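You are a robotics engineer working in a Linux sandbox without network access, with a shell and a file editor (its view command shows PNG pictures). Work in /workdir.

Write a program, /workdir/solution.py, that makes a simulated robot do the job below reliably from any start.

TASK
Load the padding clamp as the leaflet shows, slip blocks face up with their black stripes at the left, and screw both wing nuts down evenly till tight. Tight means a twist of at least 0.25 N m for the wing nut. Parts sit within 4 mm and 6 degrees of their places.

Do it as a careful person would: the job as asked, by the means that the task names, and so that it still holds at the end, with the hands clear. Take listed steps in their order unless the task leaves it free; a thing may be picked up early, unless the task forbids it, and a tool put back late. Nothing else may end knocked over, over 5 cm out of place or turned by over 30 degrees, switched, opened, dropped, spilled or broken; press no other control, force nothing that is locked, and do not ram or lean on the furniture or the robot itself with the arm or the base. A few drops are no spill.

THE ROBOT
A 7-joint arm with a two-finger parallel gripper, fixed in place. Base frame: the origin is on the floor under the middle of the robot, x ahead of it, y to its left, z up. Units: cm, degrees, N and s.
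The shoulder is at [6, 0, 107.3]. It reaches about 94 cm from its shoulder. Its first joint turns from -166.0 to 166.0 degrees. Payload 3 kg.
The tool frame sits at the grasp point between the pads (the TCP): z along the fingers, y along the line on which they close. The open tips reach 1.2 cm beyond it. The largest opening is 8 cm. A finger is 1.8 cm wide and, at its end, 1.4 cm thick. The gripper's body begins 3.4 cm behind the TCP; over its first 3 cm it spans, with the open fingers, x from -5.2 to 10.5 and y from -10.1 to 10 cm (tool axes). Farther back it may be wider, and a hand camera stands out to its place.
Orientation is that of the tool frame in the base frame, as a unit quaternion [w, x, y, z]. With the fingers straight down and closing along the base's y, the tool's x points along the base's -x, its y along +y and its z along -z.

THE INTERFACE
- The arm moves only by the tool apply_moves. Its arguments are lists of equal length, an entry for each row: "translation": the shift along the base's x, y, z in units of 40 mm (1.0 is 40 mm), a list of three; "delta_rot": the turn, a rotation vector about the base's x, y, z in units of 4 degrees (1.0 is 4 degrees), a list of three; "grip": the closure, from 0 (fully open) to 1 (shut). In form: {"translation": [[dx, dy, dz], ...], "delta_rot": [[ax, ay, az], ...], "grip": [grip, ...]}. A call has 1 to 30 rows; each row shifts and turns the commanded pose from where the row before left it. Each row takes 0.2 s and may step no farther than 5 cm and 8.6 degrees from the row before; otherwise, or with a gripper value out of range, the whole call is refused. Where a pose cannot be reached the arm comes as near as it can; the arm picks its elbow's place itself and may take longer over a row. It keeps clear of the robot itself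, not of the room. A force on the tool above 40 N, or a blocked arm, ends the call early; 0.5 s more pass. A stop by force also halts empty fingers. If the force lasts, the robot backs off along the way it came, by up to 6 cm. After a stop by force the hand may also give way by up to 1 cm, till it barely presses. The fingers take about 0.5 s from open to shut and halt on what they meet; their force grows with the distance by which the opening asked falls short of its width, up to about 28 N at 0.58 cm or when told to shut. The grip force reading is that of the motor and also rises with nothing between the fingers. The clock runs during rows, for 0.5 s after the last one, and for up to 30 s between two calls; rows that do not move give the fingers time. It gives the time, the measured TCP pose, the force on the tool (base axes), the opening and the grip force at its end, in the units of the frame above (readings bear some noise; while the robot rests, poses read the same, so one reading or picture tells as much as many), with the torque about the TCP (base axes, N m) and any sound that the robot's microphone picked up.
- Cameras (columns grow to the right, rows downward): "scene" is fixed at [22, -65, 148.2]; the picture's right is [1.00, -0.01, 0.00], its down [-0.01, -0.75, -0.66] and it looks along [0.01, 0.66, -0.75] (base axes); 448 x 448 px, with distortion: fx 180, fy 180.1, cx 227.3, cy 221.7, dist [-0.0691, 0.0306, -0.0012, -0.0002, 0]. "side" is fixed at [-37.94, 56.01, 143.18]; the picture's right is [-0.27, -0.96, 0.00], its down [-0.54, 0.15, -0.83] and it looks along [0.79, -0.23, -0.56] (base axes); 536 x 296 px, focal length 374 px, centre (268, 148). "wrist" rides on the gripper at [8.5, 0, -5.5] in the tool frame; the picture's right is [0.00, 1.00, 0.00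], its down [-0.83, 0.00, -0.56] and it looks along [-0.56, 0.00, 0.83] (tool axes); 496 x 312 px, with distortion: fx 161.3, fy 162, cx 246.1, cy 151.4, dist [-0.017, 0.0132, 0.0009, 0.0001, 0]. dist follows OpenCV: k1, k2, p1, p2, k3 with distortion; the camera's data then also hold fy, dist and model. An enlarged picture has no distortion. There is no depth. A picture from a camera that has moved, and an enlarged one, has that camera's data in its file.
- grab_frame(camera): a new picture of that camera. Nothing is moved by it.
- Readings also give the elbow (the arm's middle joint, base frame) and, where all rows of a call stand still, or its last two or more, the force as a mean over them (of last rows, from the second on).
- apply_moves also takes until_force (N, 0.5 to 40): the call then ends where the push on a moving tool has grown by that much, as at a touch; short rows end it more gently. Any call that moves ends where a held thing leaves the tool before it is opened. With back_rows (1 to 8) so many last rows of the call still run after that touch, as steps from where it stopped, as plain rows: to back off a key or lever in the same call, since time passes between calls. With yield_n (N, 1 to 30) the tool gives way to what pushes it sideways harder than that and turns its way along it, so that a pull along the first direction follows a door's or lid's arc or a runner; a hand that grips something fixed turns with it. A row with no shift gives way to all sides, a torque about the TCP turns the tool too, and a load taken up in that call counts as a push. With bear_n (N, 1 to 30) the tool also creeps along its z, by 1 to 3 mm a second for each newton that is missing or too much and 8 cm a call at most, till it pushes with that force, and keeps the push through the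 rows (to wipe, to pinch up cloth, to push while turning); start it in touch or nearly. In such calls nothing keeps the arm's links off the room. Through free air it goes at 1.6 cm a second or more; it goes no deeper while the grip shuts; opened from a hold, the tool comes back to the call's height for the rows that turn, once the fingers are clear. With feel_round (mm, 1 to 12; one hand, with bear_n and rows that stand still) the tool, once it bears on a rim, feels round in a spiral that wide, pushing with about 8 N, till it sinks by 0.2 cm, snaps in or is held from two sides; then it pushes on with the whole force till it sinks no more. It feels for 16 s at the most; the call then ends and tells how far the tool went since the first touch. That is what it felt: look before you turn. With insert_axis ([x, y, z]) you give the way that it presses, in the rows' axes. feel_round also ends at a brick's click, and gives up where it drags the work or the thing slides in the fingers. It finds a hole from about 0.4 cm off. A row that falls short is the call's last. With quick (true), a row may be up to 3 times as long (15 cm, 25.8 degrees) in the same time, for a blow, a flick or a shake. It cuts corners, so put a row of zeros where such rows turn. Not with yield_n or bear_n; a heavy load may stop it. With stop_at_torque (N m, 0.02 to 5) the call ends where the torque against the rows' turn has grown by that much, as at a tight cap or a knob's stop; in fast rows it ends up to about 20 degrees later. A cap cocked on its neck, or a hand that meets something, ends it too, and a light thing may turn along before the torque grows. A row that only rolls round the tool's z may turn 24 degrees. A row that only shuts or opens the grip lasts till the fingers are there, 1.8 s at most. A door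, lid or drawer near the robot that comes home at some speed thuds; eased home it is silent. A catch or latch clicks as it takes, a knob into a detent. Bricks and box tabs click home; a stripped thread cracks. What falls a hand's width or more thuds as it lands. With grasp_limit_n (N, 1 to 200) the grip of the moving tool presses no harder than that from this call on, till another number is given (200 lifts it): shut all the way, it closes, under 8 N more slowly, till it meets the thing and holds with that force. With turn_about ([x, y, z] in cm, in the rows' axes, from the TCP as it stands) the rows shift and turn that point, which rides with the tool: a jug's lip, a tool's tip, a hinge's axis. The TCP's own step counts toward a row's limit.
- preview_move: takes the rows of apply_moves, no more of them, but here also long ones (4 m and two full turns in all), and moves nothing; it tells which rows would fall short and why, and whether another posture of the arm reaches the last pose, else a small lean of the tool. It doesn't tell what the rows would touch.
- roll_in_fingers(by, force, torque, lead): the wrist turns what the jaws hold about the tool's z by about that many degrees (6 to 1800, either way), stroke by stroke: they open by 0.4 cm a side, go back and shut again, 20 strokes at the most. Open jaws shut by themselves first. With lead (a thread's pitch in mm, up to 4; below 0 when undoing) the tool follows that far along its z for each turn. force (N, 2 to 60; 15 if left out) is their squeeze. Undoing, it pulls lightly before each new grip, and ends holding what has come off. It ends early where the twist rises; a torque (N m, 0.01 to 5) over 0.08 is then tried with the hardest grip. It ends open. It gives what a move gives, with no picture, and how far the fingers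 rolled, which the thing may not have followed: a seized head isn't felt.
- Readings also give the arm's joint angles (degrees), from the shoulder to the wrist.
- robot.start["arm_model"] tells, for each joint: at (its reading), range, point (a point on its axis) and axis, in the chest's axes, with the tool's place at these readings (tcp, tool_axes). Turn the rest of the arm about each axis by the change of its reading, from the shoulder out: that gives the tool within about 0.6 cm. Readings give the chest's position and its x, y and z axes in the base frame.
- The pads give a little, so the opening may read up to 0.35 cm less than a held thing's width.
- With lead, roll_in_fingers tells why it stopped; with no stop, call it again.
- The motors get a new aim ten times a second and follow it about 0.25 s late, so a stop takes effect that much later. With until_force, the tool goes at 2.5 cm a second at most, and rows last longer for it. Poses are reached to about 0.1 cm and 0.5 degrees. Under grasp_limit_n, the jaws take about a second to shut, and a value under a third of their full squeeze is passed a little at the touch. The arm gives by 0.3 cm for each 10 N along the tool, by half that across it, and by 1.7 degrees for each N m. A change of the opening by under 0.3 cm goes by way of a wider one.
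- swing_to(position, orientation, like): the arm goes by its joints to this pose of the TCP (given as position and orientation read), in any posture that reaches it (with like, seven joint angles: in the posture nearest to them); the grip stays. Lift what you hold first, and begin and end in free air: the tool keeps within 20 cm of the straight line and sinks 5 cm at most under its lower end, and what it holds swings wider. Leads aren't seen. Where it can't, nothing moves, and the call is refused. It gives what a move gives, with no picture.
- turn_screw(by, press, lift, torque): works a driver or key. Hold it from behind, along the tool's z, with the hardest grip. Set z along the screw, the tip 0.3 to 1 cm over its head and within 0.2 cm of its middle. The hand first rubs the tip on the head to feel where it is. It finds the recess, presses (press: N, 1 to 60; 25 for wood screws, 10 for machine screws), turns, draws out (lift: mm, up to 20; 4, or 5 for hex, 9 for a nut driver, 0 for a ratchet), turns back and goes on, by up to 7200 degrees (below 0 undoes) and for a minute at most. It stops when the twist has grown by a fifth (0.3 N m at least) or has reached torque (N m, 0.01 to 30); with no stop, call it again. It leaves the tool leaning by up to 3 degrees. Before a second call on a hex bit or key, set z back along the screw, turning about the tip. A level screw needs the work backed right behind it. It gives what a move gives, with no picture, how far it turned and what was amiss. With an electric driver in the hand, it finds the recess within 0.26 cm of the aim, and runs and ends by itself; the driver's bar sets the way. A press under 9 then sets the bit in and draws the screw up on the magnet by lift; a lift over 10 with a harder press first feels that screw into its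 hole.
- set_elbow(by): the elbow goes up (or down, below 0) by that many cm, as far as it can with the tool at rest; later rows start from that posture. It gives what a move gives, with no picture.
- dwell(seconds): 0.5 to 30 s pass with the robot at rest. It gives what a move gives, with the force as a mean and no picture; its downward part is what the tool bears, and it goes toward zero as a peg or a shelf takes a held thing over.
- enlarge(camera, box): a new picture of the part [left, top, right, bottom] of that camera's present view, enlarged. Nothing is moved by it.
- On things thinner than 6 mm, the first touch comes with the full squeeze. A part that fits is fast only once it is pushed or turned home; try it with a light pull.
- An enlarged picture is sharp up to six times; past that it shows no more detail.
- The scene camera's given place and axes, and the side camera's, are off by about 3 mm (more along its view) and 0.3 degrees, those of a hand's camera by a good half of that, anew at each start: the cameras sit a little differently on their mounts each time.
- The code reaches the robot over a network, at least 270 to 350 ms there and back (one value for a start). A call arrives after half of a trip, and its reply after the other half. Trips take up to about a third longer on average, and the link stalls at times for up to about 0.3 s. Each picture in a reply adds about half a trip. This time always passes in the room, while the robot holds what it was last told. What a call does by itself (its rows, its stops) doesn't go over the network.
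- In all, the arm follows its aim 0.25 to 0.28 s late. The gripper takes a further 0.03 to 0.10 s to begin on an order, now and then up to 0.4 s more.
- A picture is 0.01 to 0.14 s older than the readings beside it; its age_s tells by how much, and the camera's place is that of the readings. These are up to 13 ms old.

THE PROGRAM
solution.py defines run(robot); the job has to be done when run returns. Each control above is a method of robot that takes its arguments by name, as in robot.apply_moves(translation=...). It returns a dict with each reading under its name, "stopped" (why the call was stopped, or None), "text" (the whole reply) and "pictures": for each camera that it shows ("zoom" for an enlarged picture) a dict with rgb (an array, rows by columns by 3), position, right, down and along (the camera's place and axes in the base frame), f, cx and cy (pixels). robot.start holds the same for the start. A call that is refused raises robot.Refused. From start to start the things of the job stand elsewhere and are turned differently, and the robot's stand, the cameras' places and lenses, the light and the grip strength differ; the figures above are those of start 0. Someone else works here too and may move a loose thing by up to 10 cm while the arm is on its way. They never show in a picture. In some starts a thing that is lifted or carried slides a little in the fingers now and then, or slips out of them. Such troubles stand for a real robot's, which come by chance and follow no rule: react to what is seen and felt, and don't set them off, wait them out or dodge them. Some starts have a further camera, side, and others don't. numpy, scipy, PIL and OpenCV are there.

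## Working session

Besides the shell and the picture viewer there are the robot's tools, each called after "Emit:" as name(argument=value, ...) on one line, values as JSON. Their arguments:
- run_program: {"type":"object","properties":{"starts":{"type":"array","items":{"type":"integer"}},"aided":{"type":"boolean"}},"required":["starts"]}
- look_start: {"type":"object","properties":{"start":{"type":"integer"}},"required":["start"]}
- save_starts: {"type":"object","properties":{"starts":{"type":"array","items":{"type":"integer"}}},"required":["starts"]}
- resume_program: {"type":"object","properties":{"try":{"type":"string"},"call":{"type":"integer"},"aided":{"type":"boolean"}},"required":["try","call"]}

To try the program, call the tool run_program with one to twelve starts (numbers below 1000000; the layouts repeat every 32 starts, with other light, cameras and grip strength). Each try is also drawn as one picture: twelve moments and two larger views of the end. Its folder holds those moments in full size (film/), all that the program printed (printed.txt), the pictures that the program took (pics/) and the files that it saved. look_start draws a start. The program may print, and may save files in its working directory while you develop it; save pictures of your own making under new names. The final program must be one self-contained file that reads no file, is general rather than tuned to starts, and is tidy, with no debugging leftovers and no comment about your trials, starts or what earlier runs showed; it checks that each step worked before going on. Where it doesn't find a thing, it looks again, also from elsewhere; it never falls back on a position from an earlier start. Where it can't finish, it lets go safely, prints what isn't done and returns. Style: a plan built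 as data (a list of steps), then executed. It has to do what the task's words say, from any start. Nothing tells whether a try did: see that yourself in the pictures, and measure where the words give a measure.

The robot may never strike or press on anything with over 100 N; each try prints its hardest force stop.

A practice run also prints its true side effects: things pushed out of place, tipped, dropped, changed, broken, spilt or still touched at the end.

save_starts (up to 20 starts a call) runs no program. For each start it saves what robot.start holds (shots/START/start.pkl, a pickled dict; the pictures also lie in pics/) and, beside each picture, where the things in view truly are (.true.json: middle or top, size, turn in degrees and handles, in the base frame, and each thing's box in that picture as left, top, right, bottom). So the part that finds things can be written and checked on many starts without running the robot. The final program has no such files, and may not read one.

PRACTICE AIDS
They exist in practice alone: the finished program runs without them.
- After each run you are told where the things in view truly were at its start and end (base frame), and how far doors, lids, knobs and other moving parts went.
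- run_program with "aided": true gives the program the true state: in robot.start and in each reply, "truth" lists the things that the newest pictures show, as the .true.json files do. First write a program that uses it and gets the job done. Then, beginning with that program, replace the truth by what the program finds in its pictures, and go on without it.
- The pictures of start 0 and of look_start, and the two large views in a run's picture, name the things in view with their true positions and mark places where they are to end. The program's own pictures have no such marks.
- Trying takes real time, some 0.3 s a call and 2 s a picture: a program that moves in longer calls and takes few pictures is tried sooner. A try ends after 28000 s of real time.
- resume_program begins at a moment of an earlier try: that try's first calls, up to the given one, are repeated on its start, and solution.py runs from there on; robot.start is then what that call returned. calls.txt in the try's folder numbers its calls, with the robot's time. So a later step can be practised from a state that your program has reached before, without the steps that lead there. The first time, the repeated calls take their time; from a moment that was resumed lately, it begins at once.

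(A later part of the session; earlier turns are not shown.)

```bash
cd /workdir && mkdir -p dev/src_v6 && cp src/*.py dev/src_v6/ && dev/build.sh && cp solution.py dev/solution_v6_clean.py && cat src/a_geometry.py src/b_things.py src/c_vision.py
```

```text
"""Load the padding clamp and screw both wing nuts down.

Lengths are in cm and angles in degrees. A pose is [x, y, z, yaw, pitch, roll].
Bench frame: origin on the table under the clamp's middle, x to the right, y to the back, z up.
Hand frame: origin at the TCP, z up towards the wrist, y along the jaws, the camera at -x.
A box is the 4 x 4 matrix that maps the cube from -1 to 1 onto it.
"""
from contextlib import suppress
from dataclasses import dataclass, field, replace
from functools import cache
from itertools import islice, product

import cv2
import numpy as np
from numpy.linalg import inv, norm
from scipy.ndimage import gaussian_filter1d
from scipy.spatial.transform import Rotation


class Trouble(Exception):
    """Something did not go as planned."""


# ---------------------------------------------------------------- geometry

def pose(x=0.0, y=0.0, z=0.0, yaw=0.0, pitch=0.0, roll=0.0):
    return np.array([x, y, z, yaw, pitch, roll], float)


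def wrap(angle, near=0.0, period=360.0):
    return (angle - near + period / 2) % period - period / 2 + near


def matrix(poses):
    poses = np.asarray(poses, float)
    flat = poses.reshape(-1, 6)
    frames = np.tile(np.eye(4), (len(flat), 1, 1))
    frames[:, :3, :3] = Rotation.from_euler('ZYX', flat[:, 3:], degrees=True).as_matrix()
    frames[:, :3, 3] = flat[:, :3]
    return frames.reshape(poses.shape[:-1] + (4, 4))


def frame(*values, **named):
    return matrix(pose(*values, **named))


def pose_of(frames, near=0.0):
    flat = frames.reshape(-1, 4, 4)
    turns = flat[:, :3, :3]
    angles = np.degrees([np.arctan2(turns[:, 1, 0], turns[:, 0, 0]),
                         np.arcsin(np.clip(-turns[:, 2, 0], -1, 1)),
                         np.arctan2(turns[:, 2, 1], turns[:, 2, 2])])
    angles[0] = wrap(angles[0], near)
    return np.c_[flat[:, :3, 3], angles.T].reshape(frames.shape[:-2] + (6,))


def moved(by, points):
    return np.asarray(points) @ by[:3, :3].T + by[:3, 3]


def unit(vectors):
    return vectors / np.maximum(norm(vectors, axis=-1, keepdims=True), 1e-9)


def dot(first, second):
    return np.sum(first * second, axis=-1)


def span(extent):
    """An interval, given by its ends or by its half width about zero."""
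    return sorted(extent) if isinstance(extent, tuple) else (-extent, extent)


def boxes(*extents):
    ends = np.array([[span(side) for side in extent] for extent in extents], float)
    result = np.tile(np.eye(4), (len(ends), 1, 1))
    result[:, :3, 3] = ends.mean(-1)
    result[:, range(3), range(3)] = np.diff(ends)[..., 0] / 2
    return result


def grown(solids, margin):
    result = solids.copy()
    result[..., :3, :3] *= 1 + margin / norm(solids[..., :3, :3], axis=-2, keepdims=True)
    return result


def corners(solids):
    return np.concatenate([moved(box, list(product((-1, 1), repeat=3))) for box in solids])


def gaps(first, second):
    """Separation of boxes, pair by pair, along their best separating axis."""
    one, other = (np.swapaxes(box[:, :3, :3], 1, 2) for box in (first, second))
    crossed = np.cross(one[:, :, None], other[:, None, :]).reshape(-1, 9, 3)
    axes = unit(np.concatenate([one, other, crossed], axis=1) + 1e-7)
    apart = np.abs(dot(axes, (first - second)[:, None, :3, 3]))
    for box in (first, second):
        apart -= np.abs(axes @ box[:, :3, :3]).sum(-1)
    return apart.max(-1)


def hidden(eye, points, solids):
    """Which points have one of the boxes between them and the eye."""
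    blocked = np.zeros(len(points), bool)
    targets = points + 0.12 * unit(eye - points)
    for inward in inv(solids):
        start = moved(inward, eye)
        way = moved(inward, targets) - start + 1e-9
        low, high = (-1 - start) / way, (1 - start) / way
        enter, leave = np.minimum(low, high).max(1), np.maximum(low, high).min(1)
        blocked |= (enter < leave) & (enter < 1) & (leave > 0)
    return blocked


# ---------------------------------------------------------------- the things

# Kinds of edge: against the background, bright to the left, a thin dark line, any change.
OUTLINE, STEP, LINE, CREASE = range(4)
TABLE_COLOUR, STEEL_COLOUR = (190, 187, 190), (65, 68, 72)
PAPER = {'yellow': (222, 222, 138), 'pink': (197, 159, 175),
         'white': (205, 209, 213), 'green': (162, 198, 160)}
LAYER = 1.6
GUIDE_TOP = 9.1
STUD_X, STUD_TOP = 9.8, 11.8
BAR_TOP = 6 * LAYER + 1.4
WING = [(0.8, 1.35), (1.35, 2.05), (1.95, 2.05), (2.07, 1.8), (2.07, 1.2), (1.45, 0.4), (1.0, 0.35)]
LEAFLET_FACE = frame(y=7.3, z=0.3, roll=60)


def edges(path, kind, radius=0.0, spacing=0.35):
    """Rows of point, tangent, kind and rounding radius along a path."""
    rows = []
    for start, end in zip(np.array(path[:-1], float), np.array(path[1:], float)):
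        count = max(1, round(norm(end - start) / spacing))
        rows += [[*(start + (end - start) * (i + 0.5) / count), *unit(end - start), kind, radius]
                 for i in range(count)]
    return np.array(rows)


def rectangle(x, y, z):
    (left, right), (front, back) = span(x), span(y)
    return [(left, front, z), (right, front, z), (right, back, z), (left, back, z), (left, front, z)]


def circle(x, radius, z):
    return [(x + radius * np.cos(a), radius * np.sin(a), z) for a in np.linspace(0, 2 * np.pi, 33)]


def outline(solids, radius=0.0):
    """Every edge of the boxes, both ways round; a view picks those that it sees as the outline."""
    sides = [(start, end) for start, end in product(product((-1, 1), repeat=3), repeat=2)
             if np.count_nonzero(np.subtract(start, end)) == 1]
    return np.concatenate([edges(moved(core, side), OUTLINE, radius)
                           for core, side in product(grown(solids, -radius), sides)])


@dataclass(eq=False)
class Shape:
    solids: np.ndarray
    edges: np.ndarray
    top: float = 0.0                            # height of the face that is seen from above
    paint: list = field(default_factory=list)   # that face as (polygon, colour), from the ground up
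    period: float = 180.0                       # the turn after which it looks the same
    twins: list = field(default_factory=list)   # poses that a coarse look does not tell apart


def slab_paint(x, y, colour):
    return [(rectangle(x + 0.9, y + 0.9, 0), TABLE_COLOUR), (rectangle(x, y, 0), colour)]


def slip_block(colour):
    solids, stripe = boxes((7, 2.7, (0, LAYER))), rectangle((-6.4, -5.2), 2.5, LAYER)
    marks = [outline(solids), edges(rectangle(7, 2.7, LAYER), STEP), edges(stripe[::-1], STEP, spacing=0.2)]
    marks += [edges([(-2, y, LAYER), (6.3, y, LAYER)], LINE) for y in (0.24, -0.86, -1.96)]
    paint = [(stripe, (50, 50, 50)),
             (rectangle((-4.15, 1.55), (1.55, 2.25), 0), np.multiply(colour, 0.7)),
             (rectangle((2.9, 6.4), (1.55, 2.25), 0), np.multiply(colour, (1, 0.75, 0.75)))]
    return Shape(solids, np.concatenate(marks), LAYER, slab_paint(7, 2.7, colour) + paint, 360.0,
                 [pose(), pose(-11.6, yaw=180)])


def plank(x, y, height, colour, holes=()):
    solids, rim = boxes((x, y, (0, height))), rectangle(x - 0.04, y - 0.04, height - 0.04)
    holes = [circle(place, 0.52, height) for place in holes]
    marks = [outline(solids, 0.12), edges(rim, CREASE), *(edges(hole, CREASE) for hole in holes)]
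    marks += [edges(end, CREASE, spacing=0.15) for end in (rim[1:3], rim[3:5])]
    paint = slab_paint(x, y, colour) + [(hole, (45, 35, 30)) for hole in holes]
    return Shape(solids, np.concatenate(marks), height, paint,
                 twins=[pose(slide, yaw=yaw) for slide, yaw in product((0, -1.1, 1.1), (0, -4, 4))])


def wing_edges(placed, profile, faces):
    return [edges(moved(placed, [(side * x, y, z) for x, z in profile]), CREASE, spacing=0.12)
            for side, y in product((-1, 1), faces)]


def wing_nut():
    rims = [edges(circle(0, 0.45, 1.15)[::-1], STEP), edges(circle(0, 0.86, 1.15), CREASE)]
    return Shape(boxes((0.9, 0.9, (0, 1.1)), (2.07, 0.2, (0.3, 2.05))),
                 np.concatenate(rims + wing_edges(np.eye(4), WING[:4], (-0.17, 0.17))))


def fallen_nut(tilt, lean):
    """A wing nut that has tipped over towards +y and has rolled about its own axis."""
    axle = frame(0, 0.15, 0.9 * np.sin(np.radians(tilt)), roll=-tilt) @ frame(z=-1.18)
    placed, axis = axle @ frame(yaw=lean), moved(axle, [(0, 0, 0), (0, 0, 1.18)])
    foot = [circle(0, 0.9, 0), circle(0, 0.45, 0)] if tilt > 90 else [circle(0, 0.9, 0)[18:31]]
    hub = [edges(moved(axle, rim), CREASE, spacing=0.1) for rim in (*foot, circle(0, 0.9, 1.18)[19:30])]
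    hub += [edges(flank, CREASE, 0.88, 0.12) for flank in (axis, axis[::-1])]
    return Shape(placed @ NUT.solids, np.concatenate(hub + wing_edges(placed, WING, [-0.17])), period=360.0)


def padding_clamp():
    """The clamp, painted bluer than it is to set it apart from the floor."""
    base = boxes((12, 4.5, (0, LAYER)))
    walls = boxes(*[((side * 7.1, side * 7.42), 3.2, (LAYER, GUIDE_TOP)) for side in (-1, 1)],
                  *[((side * 5.6, side * 7.1), (lip * 2.87, lip * 3.22), (LAYER, GUIDE_TOP))
                    for side, lip in product((-1, 1), repeat=2)])
    studs = boxes(*[((x - 0.4, x + 0.4), 0.4, (LAYER, STUD_TOP)) for x in (-STUD_X, STUD_X)])
    return Shape(np.concatenate([base, walls, studs]), np.concatenate([outline(base, 0.28), outline(walls, 0.08)]),
                 LAYER, [(rectangle(15.5, 7, 0), TABLE_COLOUR), (rectangle(12, 4.5, 0), (53, 68, 87))],
                 twins=[pose(0, y, 0, yaw) for y, yaw in product(np.arange(-1.5, 2, 0.5), (0, -5, 5))])


def leaflet():
    card, foot = boxes((21, (0, 30.2), (-0.3, 0))), boxes((21, (7.4, 26.5), (0, 0.3)))
    rim, panel = rectangle(21, (0, 30.2), 0), rectangle((1.0, 19.3), (1.2, 8.05), 0)
    return Shape(np.concatenate([LEAFLET_FACE @ card, foot]),
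                 np.concatenate([edges(moved(LEAFLET_FACE, rim), CREASE, spacing=0.8),
                                 edges(moved(LEAFLET_FACE, panel[::-1]), STEP)]))


BLOCKS = {name: slip_block(colour) for name, colour in PAPER.items()}
BOARD = plank(7, 2.7, LAYER, (175, 143, 98))
BAR = plank(11.6, 1.4, 1.4, (122, 86, 60), (-STUD_X, STUD_X))
NUT, CLAMP, LEAFLET = wing_nut(), padding_clamp(), leaflet()
NUT_ON_WINGS = fallen_nut(128, 0)
FALLEN_NUTS = [NUT_ON_WINGS, fallen_nut(90, -18), fallen_nut(90, 18)]


# ---------------------------------------------------------------- seeing

# How far the pose of a thing may differ from the guess.
ON_TABLE, IN_JAWS, ANYHOW = pose(2, 2, 0, 15), pose(1, 0.1, 0.5, 1, 8, 1), pose(1, 1, 0.5, 8, 3, 1)


@dataclass(eq=False)
class View:
    """An enlarged picture of the hand camera."""
    rgb: np.ndarray
    focal: float
    centre: np.ndarray
    camera: np.ndarray   # the camera's frame: x right, y down, z ahead
    blinds: np.ndarray   # boxes that block the sight

    @property
    def eye(self):
        return self.camera[:3, 3]

    def pixels(self, points):
        local = moved(inv(self.camera), points)
        return local[..., :2] / np.maximum(local[..., 2:], 0.01) * self.focal + self.centre

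    def colours(self, points):
        return cv2.remap(self.rgb, self.pixels(points).astype(np.float32), None,
                         cv2.INTER_LINEAR, borderMode=cv2.BORDER_REPLICATE)

    def sees(self, points):
        pixels = self.pixels(points)
        framed = np.all((pixels > 2) & (pixels < np.subtract(self.rgb.shape[1::-1], 3)), axis=1)
        return framed & ~hidden(self.eye, points, self.blinds)


def tones(rgb):
    """Brightness and two hues, in which light and colour cast are mere offsets."""
    red, green, blue = np.moveaxis(np.log(np.asarray(rgb, np.float32) + 30), -1, 0)
    return np.stack([(red + green + blue) / 3, 3 * (red - green), 2 * (green - blue)], axis=-1)


def plan_of(view, middle, radius, scale):
    """The picture laid out level round `middle`: the points, which of them are in sight, and their tones."""
    ticks = np.arange(-radius, radius, 1 / scale)
    grid = np.stack([*np.meshgrid(ticks, ticks), np.zeros((len(ticks),) * 2)], axis=-1) + middle
    seen = view.sees(grid.reshape(-1, 3)).reshape(grid.shape[:2])
    return grid, seen, cv2.GaussianBlur(tones(view.colours(grid)), (0, 0), 0.8)


def peaks_of(scores, grid, yaws, least, apart):
    """The frames on the table with the highest scores."""
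    found = []
    while len(found) < 8 and scores.max() > least:
        turn, row, column = np.unravel_index(scores.argmax(), scores.shape)
        found.append(frame(*grid[row, column, :2], yaw=yaws[turn]))
        scores[:, norm(grid - grid[row, column], axis=-1) < apart] = 0
    return found


def search(view, shape, middle, radius, scale):
    """Where on the table the shape's paint matches the picture."""
    grid, seen, plan = plan_of(view, (*middle[:2], shape.top), radius, scale)
    plan += np.random.default_rng(0).normal(0, 0.03, plan.shape).astype(np.float32)
    half = int(norm(np.array(shape.paint[0][0])[:, :2], axis=1).max() * scale) + 1
    size, yaws = 2 * half + 1, np.arange(0, shape.period, 6)
    scores = []
    for yaw in yaws:
        canvas = np.full((4 * size, 4 * size, 4), (*shape.paint[0][1], 0), np.float32)
        for polygon, colour in shape.paint:
            ring = moved(frame(yaw=yaw), polygon)[:, :2] * 4 * scale + 2 * size - 0.5
            cv2.fillPoly(canvas, [np.int32(ring.round())], (*map(float, colour), 1.0))
        canvas = cv2.resize(canvas, (size, size), interpolation=cv2.INTER_AREA)
        pattern = cv2.GaussianBlur(tones(canvas[..., :3]), (0, 0), 0.8)
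        scores.append(cv2.matchTemplate(plan, pattern, cv2.TM_CCOEFF_NORMED, mask=np.uint8(canvas[..., 3] > 0.5)))
    inner = np.s_[half:-half, half:-half]
    scores = np.nan_to_num(scores) * seen[inner]
    return peaks_of(scores, grid[inner], yaws, max(0.3, scores.max() - 0.25), 0.35 * half / scale)


def specks(view, middle, radius):
    """Where small things lie on the table: edges of all directions, with plain ground round them."""
    scale = 5
    grid, seen, plan = plan_of(view, (*middle[:2], 1), radius, scale)
    along_y, along_x = np.gradient(plan[..., 0] * scale)
    xx, xy, yy = (cv2.GaussianBlur(term * seen, (0, 0), 0.9 * scale)
                  for term in (along_x ** 2, along_x * along_y, along_y ** 2))
    busy = np.sqrt(np.maximum((xx + yy) / 2 - np.hypot((xx - yy) / 2, xy), 0))
    ring = np.float32(abs(np.hypot(*np.mgrid[-22:23, -22:23]) / scale - 3.8) < 0.5)
    scores = (busy - 1.5 * cv2.filter2D(busy, -1, ring / ring.sum())) * seen
    return peaks_of(scores[None], grid, [0], 0.1, 2.5)


def visible_edges(view, shape, placed):
    """Edge points in sight, with the direction across each edge and its kind."""
    points = moved(placed, shape.edges[:, :3])
    across = unit(np.cross(points - view.eye, shape.edges[:, 3:6] @ placed[:3, :3].T))
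    points += shape.edges[:, 7:] * across
    kinds, solids = shape.edges[:, 6].astype(int), placed @ shape.solids
    beside = points + (0.03 + 0.45 * shape.edges[:, 7:]) * across
    masked = (kinds == OUTLINE) & hidden(view.eye, beside + 30 * unit(beside - view.eye), solids)
    keep = view.sees(points) & ~masked
    return points[keep], across[keep], kinds[keep]


def trace(view, shape, placed, reach):
    """Look for each edge within `reach` of where it should be.

    Gives the points, the directions across, the offsets found, their trust and a pixel's size there.
    """
    points, across, kinds = visible_edges(view, shape, placed)
    if len(points) < 10:
        raise Trouble('a thing is out of sight')
    pixel = 0.01 / norm(view.pixels(points + 0.01 * across) - view.pixels(points), axis=1)
    extent = max(2.5, reach / np.median(pixel))
    steps = np.arange(-round(2 * extent) - 5, round(2 * extent) + 6) / 2
    profile = view.colours(points[:, None] + (pixel[:, None] * steps)[..., None] * across[:, None])
    change = 2 * norm(gaussian_filter1d(profile, 1.6, axis=1, order=1), axis=2) / np.sqrt(3)
    fall = -2 * gaussian_filter1d(profile.max(2), 1.6, axis=1, order=1)
    dip = -3 * np.gradient(fall, axis=1)
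    strength = np.choose(kinds[:, None], [change, fall, dip, change])
    peaks = (strength >= np.roll(strength, 1, 1)) & (strength > np.roll(strength, -1, 1)) & (abs(steps) <= extent)
    rating = np.where(peaks, strength, 0) * (1 - 0.5 * (steps / extent) ** 2)
    index, best = np.arange(len(points)), rating.argmax(1)
    before, peak, after = (strength[index, np.clip(best + k, 0, len(steps) - 1)] for k in (-1, 0, 1))
    shift = np.clip((after - before) / (4 * np.maximum(2 * peak - before - after, 1e-6)), -0.5, 0.5)
    trust = np.clip((rating[index, best] - 2) / 6, 0, 1)
    return points, across, (steps[best] + shift) * pixel, trust, pixel


def levers(about, points, across):
    """How far each edge moves across itself for a small change of the pose of the frame `about`."""
    points, across = moved(inv(about), points), across @ about[:3, :3]
    return np.c_[across, np.radians(np.cross(points, across))[:, ::-1]]


def solve(rows, offsets, trust, pixel, freedom, drift, reach):
    """Robust step of the unknowns, whose total `drift` is expected to stay within about `freedom`."""
    stiffness = 1 / np.maximum(freedom, 1e-5) ** 2
    step = np.zeros(len(drift))
    for share in (1, 0.6, 0.4, 0.25, 0.15, 0.1, 0.1):
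        misfit = (offsets - rows @ step) / np.maximum(share * reach, pixel)
        weighted = rows.T * trust / (1 + misfit ** 2) ** 2 / (1.5 * pixel) ** 2
        step = np.linalg.solve(weighted @ rows + np.diag(stiffness), weighted @ offsets - stiffness * drift)
    return step


def narrowing(reach):
    return reach * np.array([1, 1, 0.6, 0.3, 0.15, 0, 0])


def agreement(view, shape, placed):
    """The share of the edges that lie where they should; the shape's ends count as much as its sides."""
    _, across, offsets, trust, pixel = trace(view, shape, placed, 0)
    met = trust * np.exp(-(offsets / np.maximum(1.5 * pixel, 0.06)) ** 2 / 2)
    weights = (across @ placed[:3, :2]) ** 2
    return np.sqrt(np.prod(met @ weights / (weights.sum(0) + 0.01)))


def fit(view, shape, placed, freedom, reach):
    """Draw a shape onto its edges in the picture: its frame and how well it agrees."""
    drift = np.zeros(6)
    for width in narrowing(reach):
        points, across, *found = trace(view, shape, placed, width)
        step = solve(levers(placed, points, across), *found, freedom, drift, width)
        placed, drift = placed @ matrix(step), drift + step
    return placed, agreement(view, shape, placed)


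def best_fit(view, shape, guesses, freedom, reach):
    best = np.eye(4), 0.0
    for guess in guesses:
        with suppress(Trouble):
            best = max(best, fit(view, shape, guess, freedom, reach), key=lambda result: result[1])
    return best


def promising(view, shape, guess):
    """The frames round the guess in which the shape's edges run most like the picture's."""
    pixel = moved(inv(view.camera), guess[:3, 3])[2] / view.focal
    slopes = np.dstack(np.gradient(cv2.GaussianBlur(view.rgb.mean(2), (0, 0), 0.05 / pixel))[::-1])
    slopes /= norm(slopes, axis=2, keepdims=True) + 20 * pixel
    shifts = np.array(list(product(*[np.arange(-2.4, 2.5, 0.2)] * 2, [0])))
    slides = view.pixels(moved(guess, shifts)) - view.pixels(guess[:3, 3])
    ranked = []
    for yaw in np.arange(0, shape.period, 9):
        turned = guess @ frame(yaw=yaw)
        points = moved(turned, shape.edges[:, :3])
        across = unit(np.cross(points - view.eye, shape.edges[:, 3:6] @ turned[:3, :3].T))
        on, beside = (view.pixels(points + (shape.edges[:, 7:] + step) * across) for step in (0, 0.01))
        met = cv2.remap(slopes, np.float32(on + slides[:, None]), None, cv2.INTER_NEAREST)
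        scores = np.mean(2 * dot(met, unit(beside - on)) ** 2 - dot(met, met), axis=1)
        ranked.append((scores.max(), *shifts[scores.argmax()], yaw))
    return [guess @ frame(*values) for _, *values in sorted(ranked)[-8:]]


def lies_bare(view, placed):
    """Whether there is plain ground round a small thing."""
    ring = moved(placed, circle(0, 3, 0))
    ring = ring[view.sees(ring)]
    return len(ring) > 8 and norm(tones(view.colours(ring[None]))[0].std(0)) < 0.38


def fit_nut(view, guess):
    """The frame of the wing nut near the guess, if there is one, and its shape there, if it has tipped over."""
    found, best, crisp = (None, None), 0.6, replace(view, rgb=2 * view.rgb)
    for fallen in (None, *FALLEN_NUTS):
        shape = fallen or NUT
        placed, agrees = best_fit(crisp, shape, promising(view, shape, guess), ON_TABLE, 0.9)
        if agrees > best and view.sees(moved(placed, shape.edges[:, :3])).mean() > 0.8:
            if not fallen and agrees > 0.78:
                return placed, None
            if lies_bare(view, placed):
                found, best = (placed, fallen), agrees
    return found


def offset(shape, one, other):
    """How far apart the shape's corners lie in two placings."""
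    return norm(moved(one - other, corners(shape.solids)), axis=1).max()


def hue(view, box):
    """The hue of a box's top; None if that is not well in sight, or is overexposed."""
    points = moved(box, list(product(np.linspace(-0.9, 0.9, 21), np.linspace(-0.5, 0.5, 7), [1])))
    sight, seen = view.eye - points.mean(0), view.sees(points)
    pixels_across = 2 * norm(box[:3, 1]) * view.focal * dot(unit(box[:3, 2]), sight) / dot(sight, sight)
    if pixels_across < 3 or seen.mean() < 0.1:
        return None
    colour = np.median(view.colours(points[None, seen])[0], axis=0)
    return tones(colour)[1:] if colour.max() < 252 else None


def has_hue(view, box, expected, in_doubt):
    """Whether the box's top or, failing that, one of its sides shows the hue."""
    sides = [(box @ frame(yaw=yaw, roll=90), 0.44) for yaw in range(0, 360, 90)]
    for face, tolerance in [(box, 0.28), *sides]:
        if (seen := hue(view, face)) is not None:
            return norm(seen - expected) < tolerance
    return in_doubt


def calibrate(views, clamp, guess):
    """Fit the clamp and the error of the camera's mount to views from all round."""
    guesses = [best_fit(view, clamp, guess @ matrix(clamp.twins), ON_TABLE, 0.6)[0] for view in views]
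    placed = max(guesses, key=lambda tried: sum(agreement(view, clamp, tried) for view in views))
    freedom = np.r_[ON_TABLE, pose(0.15, 0.15, 0.25, 0.1, 0.1, 0.1)]
    mount, drift = np.eye(4), np.zeros(12)
    for width in narrowing(0.7):
        data = []
        for view in views:
            points, across, *found = trace(view, clamp, placed, width)
            data.append([np.c_[levers(placed, points, across), -levers(view.camera, points, across)], *found])
        step = solve(*map(np.concatenate, zip(*data)), freedom, drift, width)
        placed, mount, drift = placed @ matrix(step[:6]), mount @ matrix(step[6:]), drift + step
        for view in views:
            view.camera = view.camera @ matrix(step[6:])
    return placed, mount, np.median([agreement(view, clamp, placed) for view in views])
```

```bash
cd /workdir && cat src/d_planning.py src/e_arm.py
```

```text
# ---------------------------------------------------------------- planning

TABLE_HEIGHT = 76.0
SHOULDER = np.array([6.0, 0.0, 107.3])
JOINT_RANGES = np.array([(-155, 155), (-97, 97), (-155, 155), (32, 171), (-155, 155), (-30, 176), (-206, 116)])
HAND = np.concatenate([
    boxes((2.1, 10.1, (3.4, 11)), ((2, 5.2), 2, (4.4, 8.7)), ((-8.6, -2), 1.3, (7.2, 10.2)),
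          (1.5, (4, 10), (11, 13.5)), (4.8, 4.8, (10.7, 28))),
    frame(-9.4, 0, 6.85, pitch=-34) @ boxes((1.35, 1.3, 1.35)),
    frame(yaw=225) @ boxes(((0, 9), 3, (11, 17)))])
BACK_OF_TABLE = boxes((90, (30.5, 80), (0, 26)), ((-56, -39.5), (19, 31), (0, 4.5)))
UNDER_LEAFLET = np.concatenate([LEAFLET_FACE @ boxes((21, (0, 30.2), (-13.5, 0))), LEAFLET.solids[1:]])
NOTHING = np.zeros((0, 4, 4))
JAW_PLAY = 0.8


@cache
def hand_boxes(opening):
    """Both finger tips, both finger roots, the gripper's body and all that rides on it."""
    fingers = [(width, (side * opening / 2, side * (opening / 2 + thickness)), height)
               for width, thickness, height in ((0.9, 1.4, (-1.2, 1.2)), (1.05, 2.55, (1.1, 3.4)))
               for side in (-1, 1)]
    return np.concatenate([boxes(*fingers), HAND])


def posture(hands):
    """Joint angles, with the elbow up, for hand frames given in the base frame."""
    upper, lower = 32.66, 39.28
    up = hands[:, :3, 2]
    head = hands[:, :3, 3] + 20.7 * up - SHOULDER
    forearm = unit(head * [1, 1, 0])
    for _ in range(8):
        outward = unit(forearm - dot(forearm, up)[:, None] * up)
        wrist = head - 8.8 * outward
        azimuth, slope = np.arctan2(wrist[:, 1], wrist[:, 0]), np.arccos(unit(wrist)[:, 2])
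        stretch = np.clip(norm(wrist, axis=1), 7, 71.9)
        above, below = (np.arccos((near ** 2 + stretch ** 2 - far ** 2) / (2 * near * stretch))
                        for near, far in ((upper, lower), (lower, upper)))
        lean, dip = slope - above - np.radians(14.63), slope + below + np.radians(12.13)
        forearm = np.c_[np.cos(azimuth) * np.sin(dip), np.sin(azimuth) * np.sin(dip), np.cos(dip)]
    hinge, pivot = np.c_[-np.sin(azimuth), np.cos(azimuth), 0 * azimuth], np.cross(up, outward)
    return np.degrees([azimuth, lean, 0 * lean, dip - lean,
                       np.arctan2(dot(np.cross(hinge, pivot), forearm), dot(hinge, pivot)),
                       np.arccos(-dot(forearm, up)),
                       np.arctan2(dot(outward, hands[:, :3, 1]), dot(outward, hands[:, :3, 0]))]).T


def line(start, goal, shift, turn):
    """Poses after `start` up to `goal`, at most `shift` and `turn` apart."""
    change = goal - start
    count = int(max(norm(change[:3]) / shift, np.abs(change[3:]).sum() / turn)) + 1
    return np.linspace(start, goal, count + 1)[1:]


def clearance(frames, solids, obstacles, enough=2.0):
    """For each frame, the least gap between the boxes that ride on it and the obstacles."""
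    riders = frames[:, None] @ solids
    sizes = np.abs(riders[:, :, None, :3, :3]).sum(-1) + np.abs(obstacles[:, :3, :3]).sum(-1)
    apart = np.abs(riders[:, :, None, :3, 3] - obstacles[:, :3, 3]) - sizes
    which, rider, obstacle = np.nonzero(apart.max(-1) < enough)
    least = np.full(len(frames), enough)
    np.minimum.at(least, which, gaps(riders[which, rider], obstacles[obstacle]))
    return least


@dataclass(eq=False)
class Grasp:
    hand: np.ndarray           # the hand's frame in the part's
    width: float
    opening: float
    cost: float
    exact: bool = False        # fit for seating the part, and not only for moving it
    hold: np.ndarray = None    # the hand's frame for putting the part down, where that is another

    @property
    def solids(self):
        return hand_boxes(self.opening)


def pinch(hand, opening, gap=0.2):
    """The hand, moved along its fingers till their open tips are just above the table."""
    lowest = corners(hand @ hand_boxes(opening)[:2])[:, 2].min()
    return hand @ frame(z=(gap - lowest) / hand[2, 2])


def slab_grasps(width, offsets, ideal):
    """Grasps across a slab, each at an offset from its middle towards the camera."""
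    opening = width + JAW_PLAY
    return [Grasp(pinch(frame(-side * offset, 0, 1.3, 90 - side * 90, pitch), opening, 0.3), width, opening,
                  abs(offset - ideal) / 5 + abs(pitch - 12) / 30, -1.5 <= offset - ideal <= 3.5 and 0 <= pitch <= 32)
            for side, offset, pitch in product((-1, 1), offsets, (-20, -10, 0, 6, 12, 16, 20, 24, 28, 32, 42))]


def nut_grasps():
    """Grasps on the hub, on both wing tips and on one wing.

    Those that lean, or in which one finger sweeps the nut to the other, serve to fetch it out of a corner.
    """
    ways = [(1.8, 0, aside, skew, abs(skew) / 20, 9)
            for aside, skew in product((0, -1.3, 1.3, -2.6, 2.6), range(-45, 46, 15))]
    ways += [(4.1, 0, aside, 90 + skew, 0.4 + abs(skew) / 10, 10)
             for aside, skew in product((0, -1.5, 1.5), (-15, -7, 0, 7, 15))]
    ways += [(0.6 + abs(skew) / 25, offset, 0, skew, 1.2 + (skew / 20) ** 2, 18)
             for offset, skew in product((-1.9, 1.9), (-35, -20, 0, 20, 35))]
    leans = list(product(range(-25, 51, 5), [0, *range(-25, -4, 4), *range(5, 26, 4)]))
    grasps = []
    for (width, offset, aside, yaw, cost, fair_roll), side, (pitch, roll) in product(ways, (0, 180), leans):
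        cost += abs(aside) / 2.5 + abs(pitch) / 20 + (roll / (fair_roll - abs(aside))) ** 2
        if cost < 6.5:
            opening = width + JAW_PLAY + 2 * abs(aside)
            hold = pinch(frame(offset, 0, 1.3, side + yaw, pitch, roll), opening)
            sweep = frame(*moved(frame(yaw=side + yaw), [0, aside, 0]))
            grasps.append(Grasp(sweep @ hold, width, opening, cost, cost < 1 and pitch == roll == aside == 0, hold))
    return grasps


def fallen_nut_grasps(swing):
    """Grasps on the wing tips, from which that swing of the hand tips the nut back, and others that only move it."""
    grasps = []
    for side, lean in ((1, swing - 30), (1, swing - 20), (-1, swing - 45), (-1, swing / 2 - 4)):
        low_corner = np.clip(side * lean / 28, -0.75, 0.75)
        hand = pinch(frame(0, 0.5, 0, side * 90, side * lean) @ frame(-low_corner, 0, 1), 5.0, 0.02)
        grasps.append(Grasp(hand, 4.0, 5.0, 0, True, frame(0, 0, 1.7, side * 90, side * (lean - swing))))
    profile = [(side * x, z - 1.03, 0) for side, (x, z) in product((-1, 1), [(0.9, 0), *WING])]
    for yaw in range(0, 360, 15):
        across, skew = moved(frame(yaw=-yaw), profile)[:, 1], abs(wrap(yaw, 0, 180))
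        middle, opening = frame(yaw=yaw) @ frame(0, (across.min() + across.max()) / 2, 1.4), np.ptp(across) + 1
        grasps += [Grasp(pinch(middle @ frame(pitch=pitch, roll=roll), opening), 1.5, opening,
                         skew / 20 + abs(pitch) / 20 + (roll * opening / 25) ** 2)
                   for pitch, roll in product(range(-25, 51, 5), (-12, -6, 0, 6, 12))]
    return grasps


@cache
def grasps_on(shape):
    if shape in FALLEN_NUTS:
        return fallen_nut_grasps(44 if shape is NUT_ON_WINGS else 65)
    if shape is NUT:
        return nut_grasps()
    if shape is BAR:
        return slab_grasps(2.8, np.r_[-10.8, -10:11, 10.8], 3)
    return slab_grasps(5.4, np.r_[-6:-2, -1.5:3.6:0.25, 4:7], 0)


@dataclass(eq=False)
class Part:
    name: str
    shape: Shape
    seat: np.ndarray           # where it belongs
    mouth: float               # the height at which it enters the clamp
    rolls: tuple = (0,)        # how it may lean at its seat, to keep the hand off the leaflet
    place: np.ndarray = None   # where it is known to lie
    fallen: Shape = None       # its shape there, if it has tipped over
    seated: bool = False

    @property
    def solids(self):
        return self.place @ (self.fallen or self.shape).solids


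def job_parts():
    layers = {**{f'{name} slip block': shape for name, shape in BLOCKS.items()}, 'pressing board': BOARD}
    parts = [Part(name, shape, frame(z=LAYER * level), GUIDE_TOP, (0, 3, 6, 9))
             for level, (name, shape) in enumerate(layers.items(), 1)]
    parts.append(Part('clamp bar', BAR, frame(z=6 * LAYER), STUD_TOP))
    parts += [Part(f'{side} wing nut', NUT, frame(x, 0, STUD_TOP), STUD_TOP)
              for side, x in (('left', -STUD_X), ('right', STUD_X))]
    return {part.name: part for part in parts}


class Bench:
    """What is known of the table, and how the hand can move over it."""

    def __init__(self):
        self.origin = frame(z=TABLE_HEIGHT)
        self.table = np.eye(4)     # where the clamp stood at first
        self.leaflet = np.eye(4)
        self.parts = job_parts()

    @property
    def fixtures(self):
        return np.concatenate([CLAMP.solids, self.leaflet @ UNDER_LEAFLET])

    @property
    def loose(self):
        """The parts that are known to lie about."""
        return [part for part in self.parts.values() if part.place is not None and not part.seated]

    @property
    def clamp(self):
        """The clamp's shape with what has been put into it."""
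        load = [part.solids for part in self.parts.values() if part.seated]
        return replace(CLAMP, solids=np.concatenate([CLAMP.solids, *load]))

    def follow(self, clamp):
        """Move the bench's frame to where the clamp is seen."""
        self.origin, self.table, self.leaflet = self.origin @ clamp, inv(clamp) @ self.table, inv(clamp) @ self.leaflet
        for part in self.loose:
            part.place = inv(clamp) @ part.place

    def solids(self, but=()):
        lying = [part for part in self.parts.values() if part.place is not None and part not in but]
        return np.concatenate([self.fixtures, *(part.solids for part in lying)])

    def obstacles(self, but=()):
        return np.concatenate([self.solids(but), self.table @ BACK_OF_TABLE])

    def easy_yaw(self, points):
        """The hand's yaw at which the last joint is in the middle of its range."""
        ray = points - moved(inv(self.origin), SHOULDER)
        return wrap(np.degrees(np.arctan2(ray[..., 1], ray[..., 0])), -pose_of(self.origin)[3]) + 45

    def unwound(self, at):
        """The pose, turned back if the last joint is near an end of its range."""
        easy = self.easy_yaw(at[:3])
        return pose(*at[:3], np.clip(at[3], easy - 135, easy + 135), *at[4:])

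    def hand_pose(self, hands):
        return pose_of(hands, self.easy_yaw(hands[..., :3, 3]))

    def in_reach(self, poses, spare=0.0):
        joints = posture(self.origin @ matrix(poses))
        joints[:, 6] = wrap(joints[:, 6], self.easy_yaw(poses[:, :3]) - poses[:, 3] - 45)
        return np.all((joints > JOINT_RANGES[:, 0] + spare) & (joints < JOINT_RANGES[:, 1] - spare), axis=1)

    def route(self, start, goal, solids):
        """Poses that lead up, across and down, no higher than is needed."""
        obstacles, middle = self.obstacles(), pose(0, -8, 0, self.easy_yaw(np.zeros(3)))
        if clearance(matrix([goal]), solids, obstacles)[0] < 0.1:
            raise Trouble('the hand has no room where it should go')
        out, home = (end + pose(2 * np.sign(end[0]), -12) for end in (start, goal))
        detours = [], [out], [home], [middle], [out, middle], [middle, home], [self.unwound(start)]
        for lift, detour in product(np.arange(0.6, 40, 2), detours):
            height = min(start[2], goal[2] - 0.6) + lift
            stops = [pose(*stop[:2], max(stop[2], height), *stop[3:]) for stop in (start, *detour, goal)]
            across = np.concatenate([stops[:1], *(line(*leg, 1.5, 6) for leg in zip(stops, stops[1:]))])
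            if not self.in_reach(across[min(3, len(across) - 1):]).all():
                continue
            room = clearance(matrix(across), solids, obstacles)
            widening = 0.1 * np.arange(len(room)) - 0.15
            if np.all(room > np.clip(np.minimum(room[0] + widening, room[-1] + widening[::-1]), 0.15, 1.5)):
                return [*stops, goal]
        raise Trouble('the hand finds no way')

    def awkwardness(self, grasps, placed, obstacles, least_room=0.3):
        """The cost of each grasp on a part that lies at `placed`; infinite where it cannot be had."""
        hands = placed @ np.array([grasp.hand for grasp in grasps])
        room = clearance(hands, np.array([grasp.solids for grasp in grasps]), obstacles, 1.2)
        poses = self.hand_pose(hands)
        possible = (room > least_room) & self.in_reach(poses, 7) & self.in_reach(poses + pose(z=7), 7)
        return np.where(possible, 5 * (1.2 - room) ** 2, np.inf)

    def pick_costs(self, part, grasps, placed):
        obstacles = self.obstacles([part])
        costs = self.awkwardness(grasps, placed, obstacles) + [grasp.cost for grasp in grasps]
        if swings := [index for index, grasp in enumerate(grasps) if grasp.exact and part.fallen]:
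            ends = [replace(grasps[index], hand=grasps[index].hold) for index in swings]
            costs[swings] += self.awkwardness(ends, placed, obstacles)
        return costs

    def landings(self, part, grasps, yaws=None):
        """For each grasp, the part's frame when it is let go in the clamp, and the cost of that."""
        obstacles = np.array([box for box in self.fixtures if corners([box])[:, 2].max() > part.seat[2, 3] + 0.1])
        ways = list(product(part.rolls, yaws or np.arange(0, 360, part.shape.period)))
        frames = part.seat @ np.array([frame(z=3.5 * np.radians(roll), roll=roll) @ frame(yaw=yaw)
                                       for roll, yaw in ways])
        costs = np.array([self.awkwardness(grasps, placed, obstacles, 0.1) + roll / 5
                          for placed, (roll, _) in zip(frames, ways)])
        return frames[costs.argmin(0)], costs.min(0)

    def seating_costs(self, part):
        """The grasps with which the part can be put in its place, or stood up, and what each costs there."""
        grasps = [grasp for grasp in grasps_on(part.fallen or part.shape) if grasp.exact]
        costs = np.zeros(len(grasps)) if part.fallen else self.landings(part, grasps)[1]
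        if np.isinf(costs.min()):
            raise Trouble(f'the hand has no room to put the {part.name} in')
        good = np.flatnonzero(costs < costs.min() + 2)
        return [grasps[index] for index in good], costs[good] - costs.min()

    def free_spots(self, part, grasp, near):
        """Places to put the part down and take it anew: first those near by, with room, off the table's edge."""
        grasps, costs = self.seating_costs(part)
        spots = matrix([pose(side * x, y, 0, pose_of(near)[3] + yaw) for side, x, y, yaw
                        in product((-1, 1), range(22, 41, 3), range(-11, 9, 3), range(0, 360, 30))])
        rim = spots[:, :3, :3] @ corners(part.shape.solids).T + spots[:, :3, 3:]
        spots, front = self.table @ spots, rim[:, 1].min(1)
        room = clearance(spots, part.shape.solids, self.obstacles([part]), 4.0)
        free = (front > -14) & (np.abs(rim[:, 0]).max(1) < 45) & (room > 1.5)
        ranks = norm((spots - near) * [5, 5, 5, 1], axis=(1, 2)) - 3 * (np.minimum(front, -4) + np.minimum(room, 4))
        for spot in spots[free][ranks[free].argsort()]:
            if (self.pick_costs(part, [grasp], spot)[0] < grasp.cost + 0.1
                    and min(self.pick_costs(part, grasps, spot) + costs) < 1.5):
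                yield spot

    def choose_grasp(self, part):
        """The best grasp for the part where it lies, and whether it does more than move it to a better spot."""
        any_grasps = grasps_on(part.fallen or part.shape)
        roundabout = self.pick_costs(part, any_grasps, part.place) + 2.5
        if np.isinf(roundabout.min()):
            raise Trouble(f'the hand cannot get at the {part.name}')
        grasps, costs = self.seating_costs(part)
        direct = self.pick_costs(part, grasps, part.place) + costs
        if direct.min() < roundabout.min():
            return grasps[direct.argmin()], True
        return any_grasps[roundabout.argmin()], False


# ---------------------------------------------------------------- moving

TOOL_AXES = np.diag([-1.0, 1.0, -1.0])
FREE_STEP, LADEN_STEP = 4.0, 2.5


class Arm:
    """The robot's controls, in the bench's frame."""

    def __init__(self, robot, bench):
        self.robot, self.bench, self.reading = robot, bench, robot.start
        self.opening = self.width
        self.lens, self.gain = robot.start['pictures']['wrist'], 1.0
        camera = np.eye(4)
        camera[:3] = np.transpose([self.lens[key] for key in ('right', 'down', 'along', 'position')])
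        self.mount = inv(bench.origin @ self.hand) @ camera

    @property
    def hand(self):
        hand = frame(*self.reading['position'])
        hand[:3, :3] = Rotation.from_quat(np.roll(self.reading['orientation'], -1)).as_matrix() @ TOOL_AXES
        return inv(self.bench.origin) @ hand

    @property
    def pose(self):
        hand = self.hand
        return pose_of(hand, self.bench.easy_yaw(hand[:3, 3]) - 45 - self.reading['joint angles'][6])

    @property
    def width(self):
        return self.reading['gripper_width']

    def play(self, poses, turning=True, **options):
        """Run through the poses, a row each. Tells whether a stop that was asked for has come."""
        hands = self.bench.origin @ matrix([self.pose, *poses])
        shifts = np.diff(hands[:, :3, 3], axis=0) / 4
        turns = hands[1:, :3, :3] @ np.swapaxes(hands[:-1, :3, :3], 1, 2)
        turns = Rotation.from_matrix(turns).as_rotvec(degrees=True) / 4 * turning
        closure = float(np.clip(1 - self.opening / 8, 0, 1))
        for rows in np.array_split(range(len(poses)), (len(poses) + 29) // 30):
            self.reading = self.robot.apply_moves(translation=shifts[rows].tolist(), delta_rot=turns[rows].tolist(),
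                                                  grip=[closure] * len(rows), **options)
            stop = self.reading['stopped']
            if stop and ('asked' in stop or (self.opening > 0 and 'left the tool' in stop)):
                return True
            if stop:
                raise Trouble(stop)
        return False

    def move(self, *goals, shift=FREE_STEP, turn=8.0, **options):
        """Go in straight lines, with a short rest at each goal so that no corner is cut."""
        poses = [self.pose]
        for goal in goals:
            if goal is goals[-1] or norm(goal - poses[-1]) > 0.1:
                poses += [*line(poses[-1], goal, shift, turn), goal, goal]
        turning = np.ptp(poses, axis=0)[3:].max() > 0.25
        stopped = self.play(poses[1:-1], turning, **options)
        if not options and norm((self.pose - goals[-1]) / [1, 1, 1, 4, 4, 4]) > 1:
            raise Trouble('the arm fell short')
        return stopped

    def settle(self, goal):
        """Come down to a pose in small steps, each of which corrects what the last one missed."""
        for height in (0.3, 0.15, 0):
            self.move(goal + pose(z=height))

    def spin(self, yaw, pace, **options):
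        """Turn the upright hand on the spot."""
        return self.move(self.pose + pose(yaw=yaw - self.pose[3]), turn=pace, **options)

    def lower(self, height, force):
        """Go straight down to a height, or to a touch."""
        goal = self.pose
        goal[2] = height
        return self.move(goal, shift=0.4, until_force=force)

    def jaws(self, opening):
        self.opening = opening
        self.play([self.pose] * 2, turning=False)

    def ease_elbow(self):
        """Bring a strayed elbow back up. Needs free air round the hand."""
        if abs(self.reading['joint angles'][2]) > 12:
            joints = posture((self.bench.origin @ self.hand)[None])[0]
            joints[6] = wrap(joints[6], -45)
            with suppress(self.robot.Refused):
                self.reading = self.robot.swing_to(position=self.reading['position'],
                                                   orientation=self.reading['orientation'], like=joints.tolist())

    def look(self, points, blinds):
        """An enlarged picture of the points."""
        camera, lens = self.hand @ self.mount, self.lens
        pixels = View(lens['rgb'], lens['f'], np.array([lens['cx'], lens['cy']]), camera, blinds).pixels(points)
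        box = np.clip([pixels.min(0), pixels.max(0)], 0, lens['rgb'].shape[1::-1])
        if min(box[1] - box[0]) < 8:
            raise Trouble('a thing is out of sight')
        zoom = self.robot.enlarge(camera='wrist', box=box.ravel().tolist())['pictures']['zoom']
        gripper = self.hand @ grown(hand_boxes(self.width)[:5], 0.15)
        return View(np.float32(self.gain * zoom['rgb']), zoom['f'], np.array([zoom['cx'], zoom['cy']]) - 0.5, camera,
                    np.concatenate([gripper, blinds]))


def viewpoint(target, distance, yaw=90.0, pitch=0.0, bearing=20.0):
    """The hand's pose from which the camera sees the target `bearing` off the fingers' direction."""
    sight = frame(-8.5, 0, 5.5, pitch=-bearing) @ frame(z=-distance)
    return pose(*(target - moved(frame(yaw=yaw, pitch=pitch), sight[:3, 3])), yaw, pitch)
```

```bash
cd /workdir && ls runs/073_start91 runs/073_start91/film && cat runs/073_start91/printed.txt | head -40; cat dev/vw.py; cat dev/lg.sh; cat dev/spy.py; cat dev/hook.py; cat dev/x8.py
```

```text
runs/073_start91:
calls.txt
film
film.png
log.txt
pics
printed.txt
snap.pkl
solution.py
views.pkl

runs/073_start91/film:
00_0s.png
01_47s.png
02_71s.png
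03_106s.png
04_136s.png
05_174s.png
06_224s.png
07_284s.png
08_357s.png
09_482s.png
10_601s.png
11_724s.png
Not done: lay in the white slip block; lay in the green slip block; lay on the pressing board; put the clamp bar over the studs
from data import *
import sys
g=load_src('a','b','c','d','e'); globals().update({k:v for k,v in g.items() if k[0]!='_'}); np.set_printoptions(precision=2,suppress=True,linewidth=200)
SH={k+' slip block':v for k,v in BLOCKS.items()}; SH.update({'pressing board':BOARD,'clamp bar':BAR,'wing nut':NUT,'padding clamp':CLAMP,'leaflet':LEAFLET})
def recs(run): return pickle.load(open(glob.glob('/workdir/runs/%s/views.pkl'%run)[0],'rb'))
def vw(r): return View(cv2.imdecode(r['png'],1).astype(np.float32),r['focal'],r['centre'],r['camera'],r['blinds'])
def pic(r,w=420,fits=True):
    v=vw(r); return draw(g,v,[(SH[f[1]],f[3]) for f in r.get('fits',[]) if f[1] in SH] if fits else [],w/max(v.rgb.shape[:2]))
if __name__=='__main__':
    ims=[]
    for a in sys.argv[3:]:
        run,ns=a.split(':'); R=recs(run)
        ims+=[pic(R[abs(int(n))],int(sys.argv[1]),n[0]!='-') for n in ns.split(',')]
    sheet(ims,int(sys.argv[2]),'/workdir/pics/v.png')
#!/bin/bash
# lg.sh rundir [grep pattern]
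grep -v -e recognise -e candidates -e '^   #.*as was ask' -e '^lower' -e '^recover' /workdir/runs/$1/log.txt | grep -E "${2:-.}" | tr -s ' ' | sed -e 's/\[ /[/g; s/ \]/]/g; s/-0\. /0 /g; s/\. / /g; s/-0\.\]/0]/g; s/\.\]/]/g; s/ 0 0\]/]/g; s/ slip block//; s/; the commanded.*one//; s/ fit //; s/\/confirm//; s/insert\/gauge_hold/gauge/; s/^choose_grasp.*j3 [-0-9.]* /G /; s/stopped in row//' | cut -c1-170


# ================================================================ development only
import pickle as _pickle, time as _time, traceback as _tb
np.set_printoptions(precision=2, suppress=True, linewidth=220)
import builtins as _b
def LOG(*x):
    with open('log.txt', 'a') as f: _b.print(*x, file=f)
class Spy:
    def __init__(s, r):
        s.r = r; s.start = r.start; s.Refused = r.Refused; s.n = 0; s.truth = list(r.start.get('truth', [])); s.all = list(s.truth); s.t = 0
    def __getattr__(s, name):
        f = getattr(s.r, name)
        def call(**k):
            l = f(**k); s.n += 1; s.t = l.get('time_s', s.t)
            if name in ('enlarge', 'grab_frame') and 'truth' in l: s.truth = list(l['truth']); s.all += s.truth
            odd = {a: b for a, b in l.items() if 'heard' in a or 'reach' in a}
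            if l.get('stopped') or odd: LOG('   #%d' % s.n, (l.get('stopped') or '')[:70], odd or '', l.get('wrist_force'))
            return l
        return call
def true_frames(truth, bench, name):
    return [(inv(bench.origin) @ frame(*t['centre'], t['yaw']), t.get('tilt', 0)) for t in truth if t['name'].endswith(name)]

# ---- hooks
_run = run; _J = {}; _REC = []
_NAMES = {id(v): k + ' slip block' for k, v in BLOCKS.items()}; _NAMES.update({id(BOARD): 'pressing board', id(BAR): 'clamp bar', id(NUT): 'wing nut', id(CLAMP): 'padding clamp', id(LEAFLET): 'leaflet'}); _NAMES.update({id(s): 'nut' for s in FALLEN_NUTS})
_best_fit = best_fit
def _err(shape, placed):
    j = _J['job']; name = _NAMES.get(id(shape), 'padding clamp'); h = corners(shape.solids)[:, 2].max() / 2; c = placed @ frame(z=h)
    F = true_frames(j.arm.robot.truth, j.bench, name)
    if not F: return ''
    T, tilt = min(F, key=lambda f: norm((f[0] - c)[:3, 3]))
    return 'err %s %.1f tilt %s' % ((c - T)[:3, 3], wrap(pose_of(c)[3] - pose_of(T)[3], 0, shape.period), tilt)
def best_fit(view, shape, guesses, freedom, reach):
    placed, q = _best_fit(view, shape, guesses, freedom, reach)
    who = [f.name for f in _tb.extract_stack() if f.name not in ('w', 'best_fit', '<listcomp>')][-2:]
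    LOG('  fit', '/'.join(who), 'v%d' % getattr(view, 'n', len(_REC) - 1), _NAMES.get(id(shape), 'padding clamp'), 'q %.2f' % q, pose_of(placed), 'd', pose_of(inv(guesses[0]) @ placed) if len(guesses) else 0, _err(shape, placed))
    _REC[getattr(view, 'n', -1)].setdefault('fits', []).append((who, _NAMES.get(id(shape), 'padding clamp'), np.array(guesses), placed, q))
    return placed, q
_look = Arm.look
def _look2(self, *a):
    v = _look(self, *a); v.n = len(_REC)
    _REC.append(dict(png=cv2.imencode('.png', v.rgb.astype(np.uint8))[1], focal=v.focal, centre=v.centre, camera=v.camera, blinds=v.blinds, truth=self.robot.truth, origin=self.bench.origin, hand=self.hand, call=self.robot.n))
    return v
Arm.look = _look2
def _wrap(cls, name, show=None):
    f = getattr(cls, name)
    def w(self, *a, **k):
        j = _J['job']; r = j.arm.robot
        try: out = f(self, *a, **k)
        except Trouble as e:
            LOG('!', name, '#%d' % r.n, e); raise
        LOG(name, '#%d t%.0f' % (r.n, r.t), j.arm.pose, 'w', j.arm.width, 'j3', j.arm.reading['joint angles'][2], show(self, out, *a) if show else ''); return out
    setattr(cls, name, w)
_wrap(Bench, 'choose_grasp', lambda s, o, p: '%s %s w%.1f c%.1f %s' % (p.name, pose_of(o[0].hand), o[0].width, o[0].cost, o[1]))
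for _n in ('pick', 'insert', 'put_down', 'recover'): _wrap(Job, _n, lambda s, *a: (s.arm.reading['wrist_force'], s.arm.reading['finger_force']))
_wrap(Job, 'stroke', lambda s, o, c: '%s turned %.0f drag %.2f %s' % (c.nut.name, c.turned, c.drag, c.tight))
_wrap(Job, 'pull_up', lambda s, o, c: (s.arm.reading['ft_torque'][2], o))
_wrap(Arm, 'lower', lambda s, o, *a: o)
_init = Job.__init__
def _init2(self, robot): _J['job'] = self; _init(self, robot)
Job.__init__ = _init2
def run(robot):
    r = Spy(robot); t0 = _time.process_time()
    try: _run(r)
    except Exception: LOG(_tb.format_exc()); print('CRASH', _tb.format_exc()[-300:])
    LOG('end', r.n, r.t, 'cpu %.0f' % (_time.process_time() - t0)); _pickle.dump(_REC, open('views.pkl', 'wb'))
def print(*a):
    LOG('PRINT', *a)
    if not a[0].startswith('Trouble'): _b.print(a[0][:300])
_SNAP = {}
_attempt = attempt
def _snap(job):
    b = job.bench
    _SNAP[job.arm.robot.n] = _pickle.dumps(dict(bench={k: v for k, v in vars(b).items() if k != 'parts'}, mount=job.arm.mount, hue=job.colour_cast,
        parts={n: (p.place, p.seated) for n, p in job.parts.items()}, screws={n: {k: v for k, v in vars(s).items() if k != 'nut'} for n, s in job.screws.items()}))
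    _pickle.dump(_SNAP, open('snap.pkl', 'wb'))
def attempt(job, *a):
    _snap(job); return _attempt(job, *a)
def restore(robot, blob):
    d = _pickle.loads(blob); robot.start = {**robot.start, **robot.grab_frame(camera='wrist')}
    job = Job(robot); vars(job.bench).update(d['bench']); job.arm.mount = d['mount']; job.colour_cast = d['hue']
    for n, (pl, s) in d['parts'].items(): job.parts[n].place, job.parts[n].seated = pl, s
    for n, s in d['screws'].items(): job.screws[n] = Screw(job.parts[n], **s)
    return job
del PLAN[9:]
```

```bash
cd /workdir && dev/lg.sh 073_start91 '^(!|PRINT|pick|insert|put_down|   #|choose)' | head -40; cat dev/tr.sh
```

```text
G yellow [0.63 0 1.7 -180 16 0] w5.4 c0.3 True
pick #41 t100 [-21.98 -3.35 1.66 164.18 16.01 -0.18] w 5.35 j3 2.8 ([-1.7, -0.6, 1.3], 27.9)
insert #49 t119 [0.67 0.11 3.31 179.7 16.2 -1.77] w 5.35 j3 -6.0 ([0.8, -0.5, -0.2], 28.2)
G pink [0.63 0 1.7 -180 16 0] w5.4 c0.3 True
pick #61 t141 [-25.84 -12.63 1.76 2.84 15.99 0.27] w 5.34 j3 5.2 ([-0.6, -0.2, 0.2], 28.2)
insert #70 t162 [0.61 0.11 5.3 180.21 14.34 1.07] w 5.35 j3 -3.9 ([-0.6, 0.5, 0.1], 27.4)
G white [1.42 0 1.66 -180 12 0] w5.4 c0.3 True
pick #81 t183 [25.79 -11.28 1.61 32.49 12.12 -0.04] w 5.36 j3 -15.9 ([0.4, 0.0, -0.3], 28.4)
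 #82  16: the held thing left the tool; the commanded pose is [-0.1, 0.3, 0.9]
! insert #82  16: the held thing left the tool
PRINT Trouble:  16: the held thing left the tool
PRINT Trouble: the white is not in sight
PRINT Trouble: the white is not in sight
PRINT Trouble: the white is not in sight
PRINT Trouble: the white is not in sight
PRINT Trouble: the white is not in sight
PRINT Trouble: the white is not in sight
PRINT Trouble: the white is not in sight
PRINT Not done: lay in the white; lay in the green slip block; lay on the pressing board; put the clamp bar over the studs
#!/bin/bash
for d in /workdir/runs/$1_*; do echo "${d##*start}: $(grep -E 'PRINT Trouble|heard|out of reach|^! recover' $d/log.txt | sed -e 's/PRINT Trouble: //; s/stopped in row [0-9]*: //; s/ slip block//; s/; the commanded pose is//' | cut -c1-90 | uniq -c | tr -s ' ' | tr '\n' ';')"; done
```

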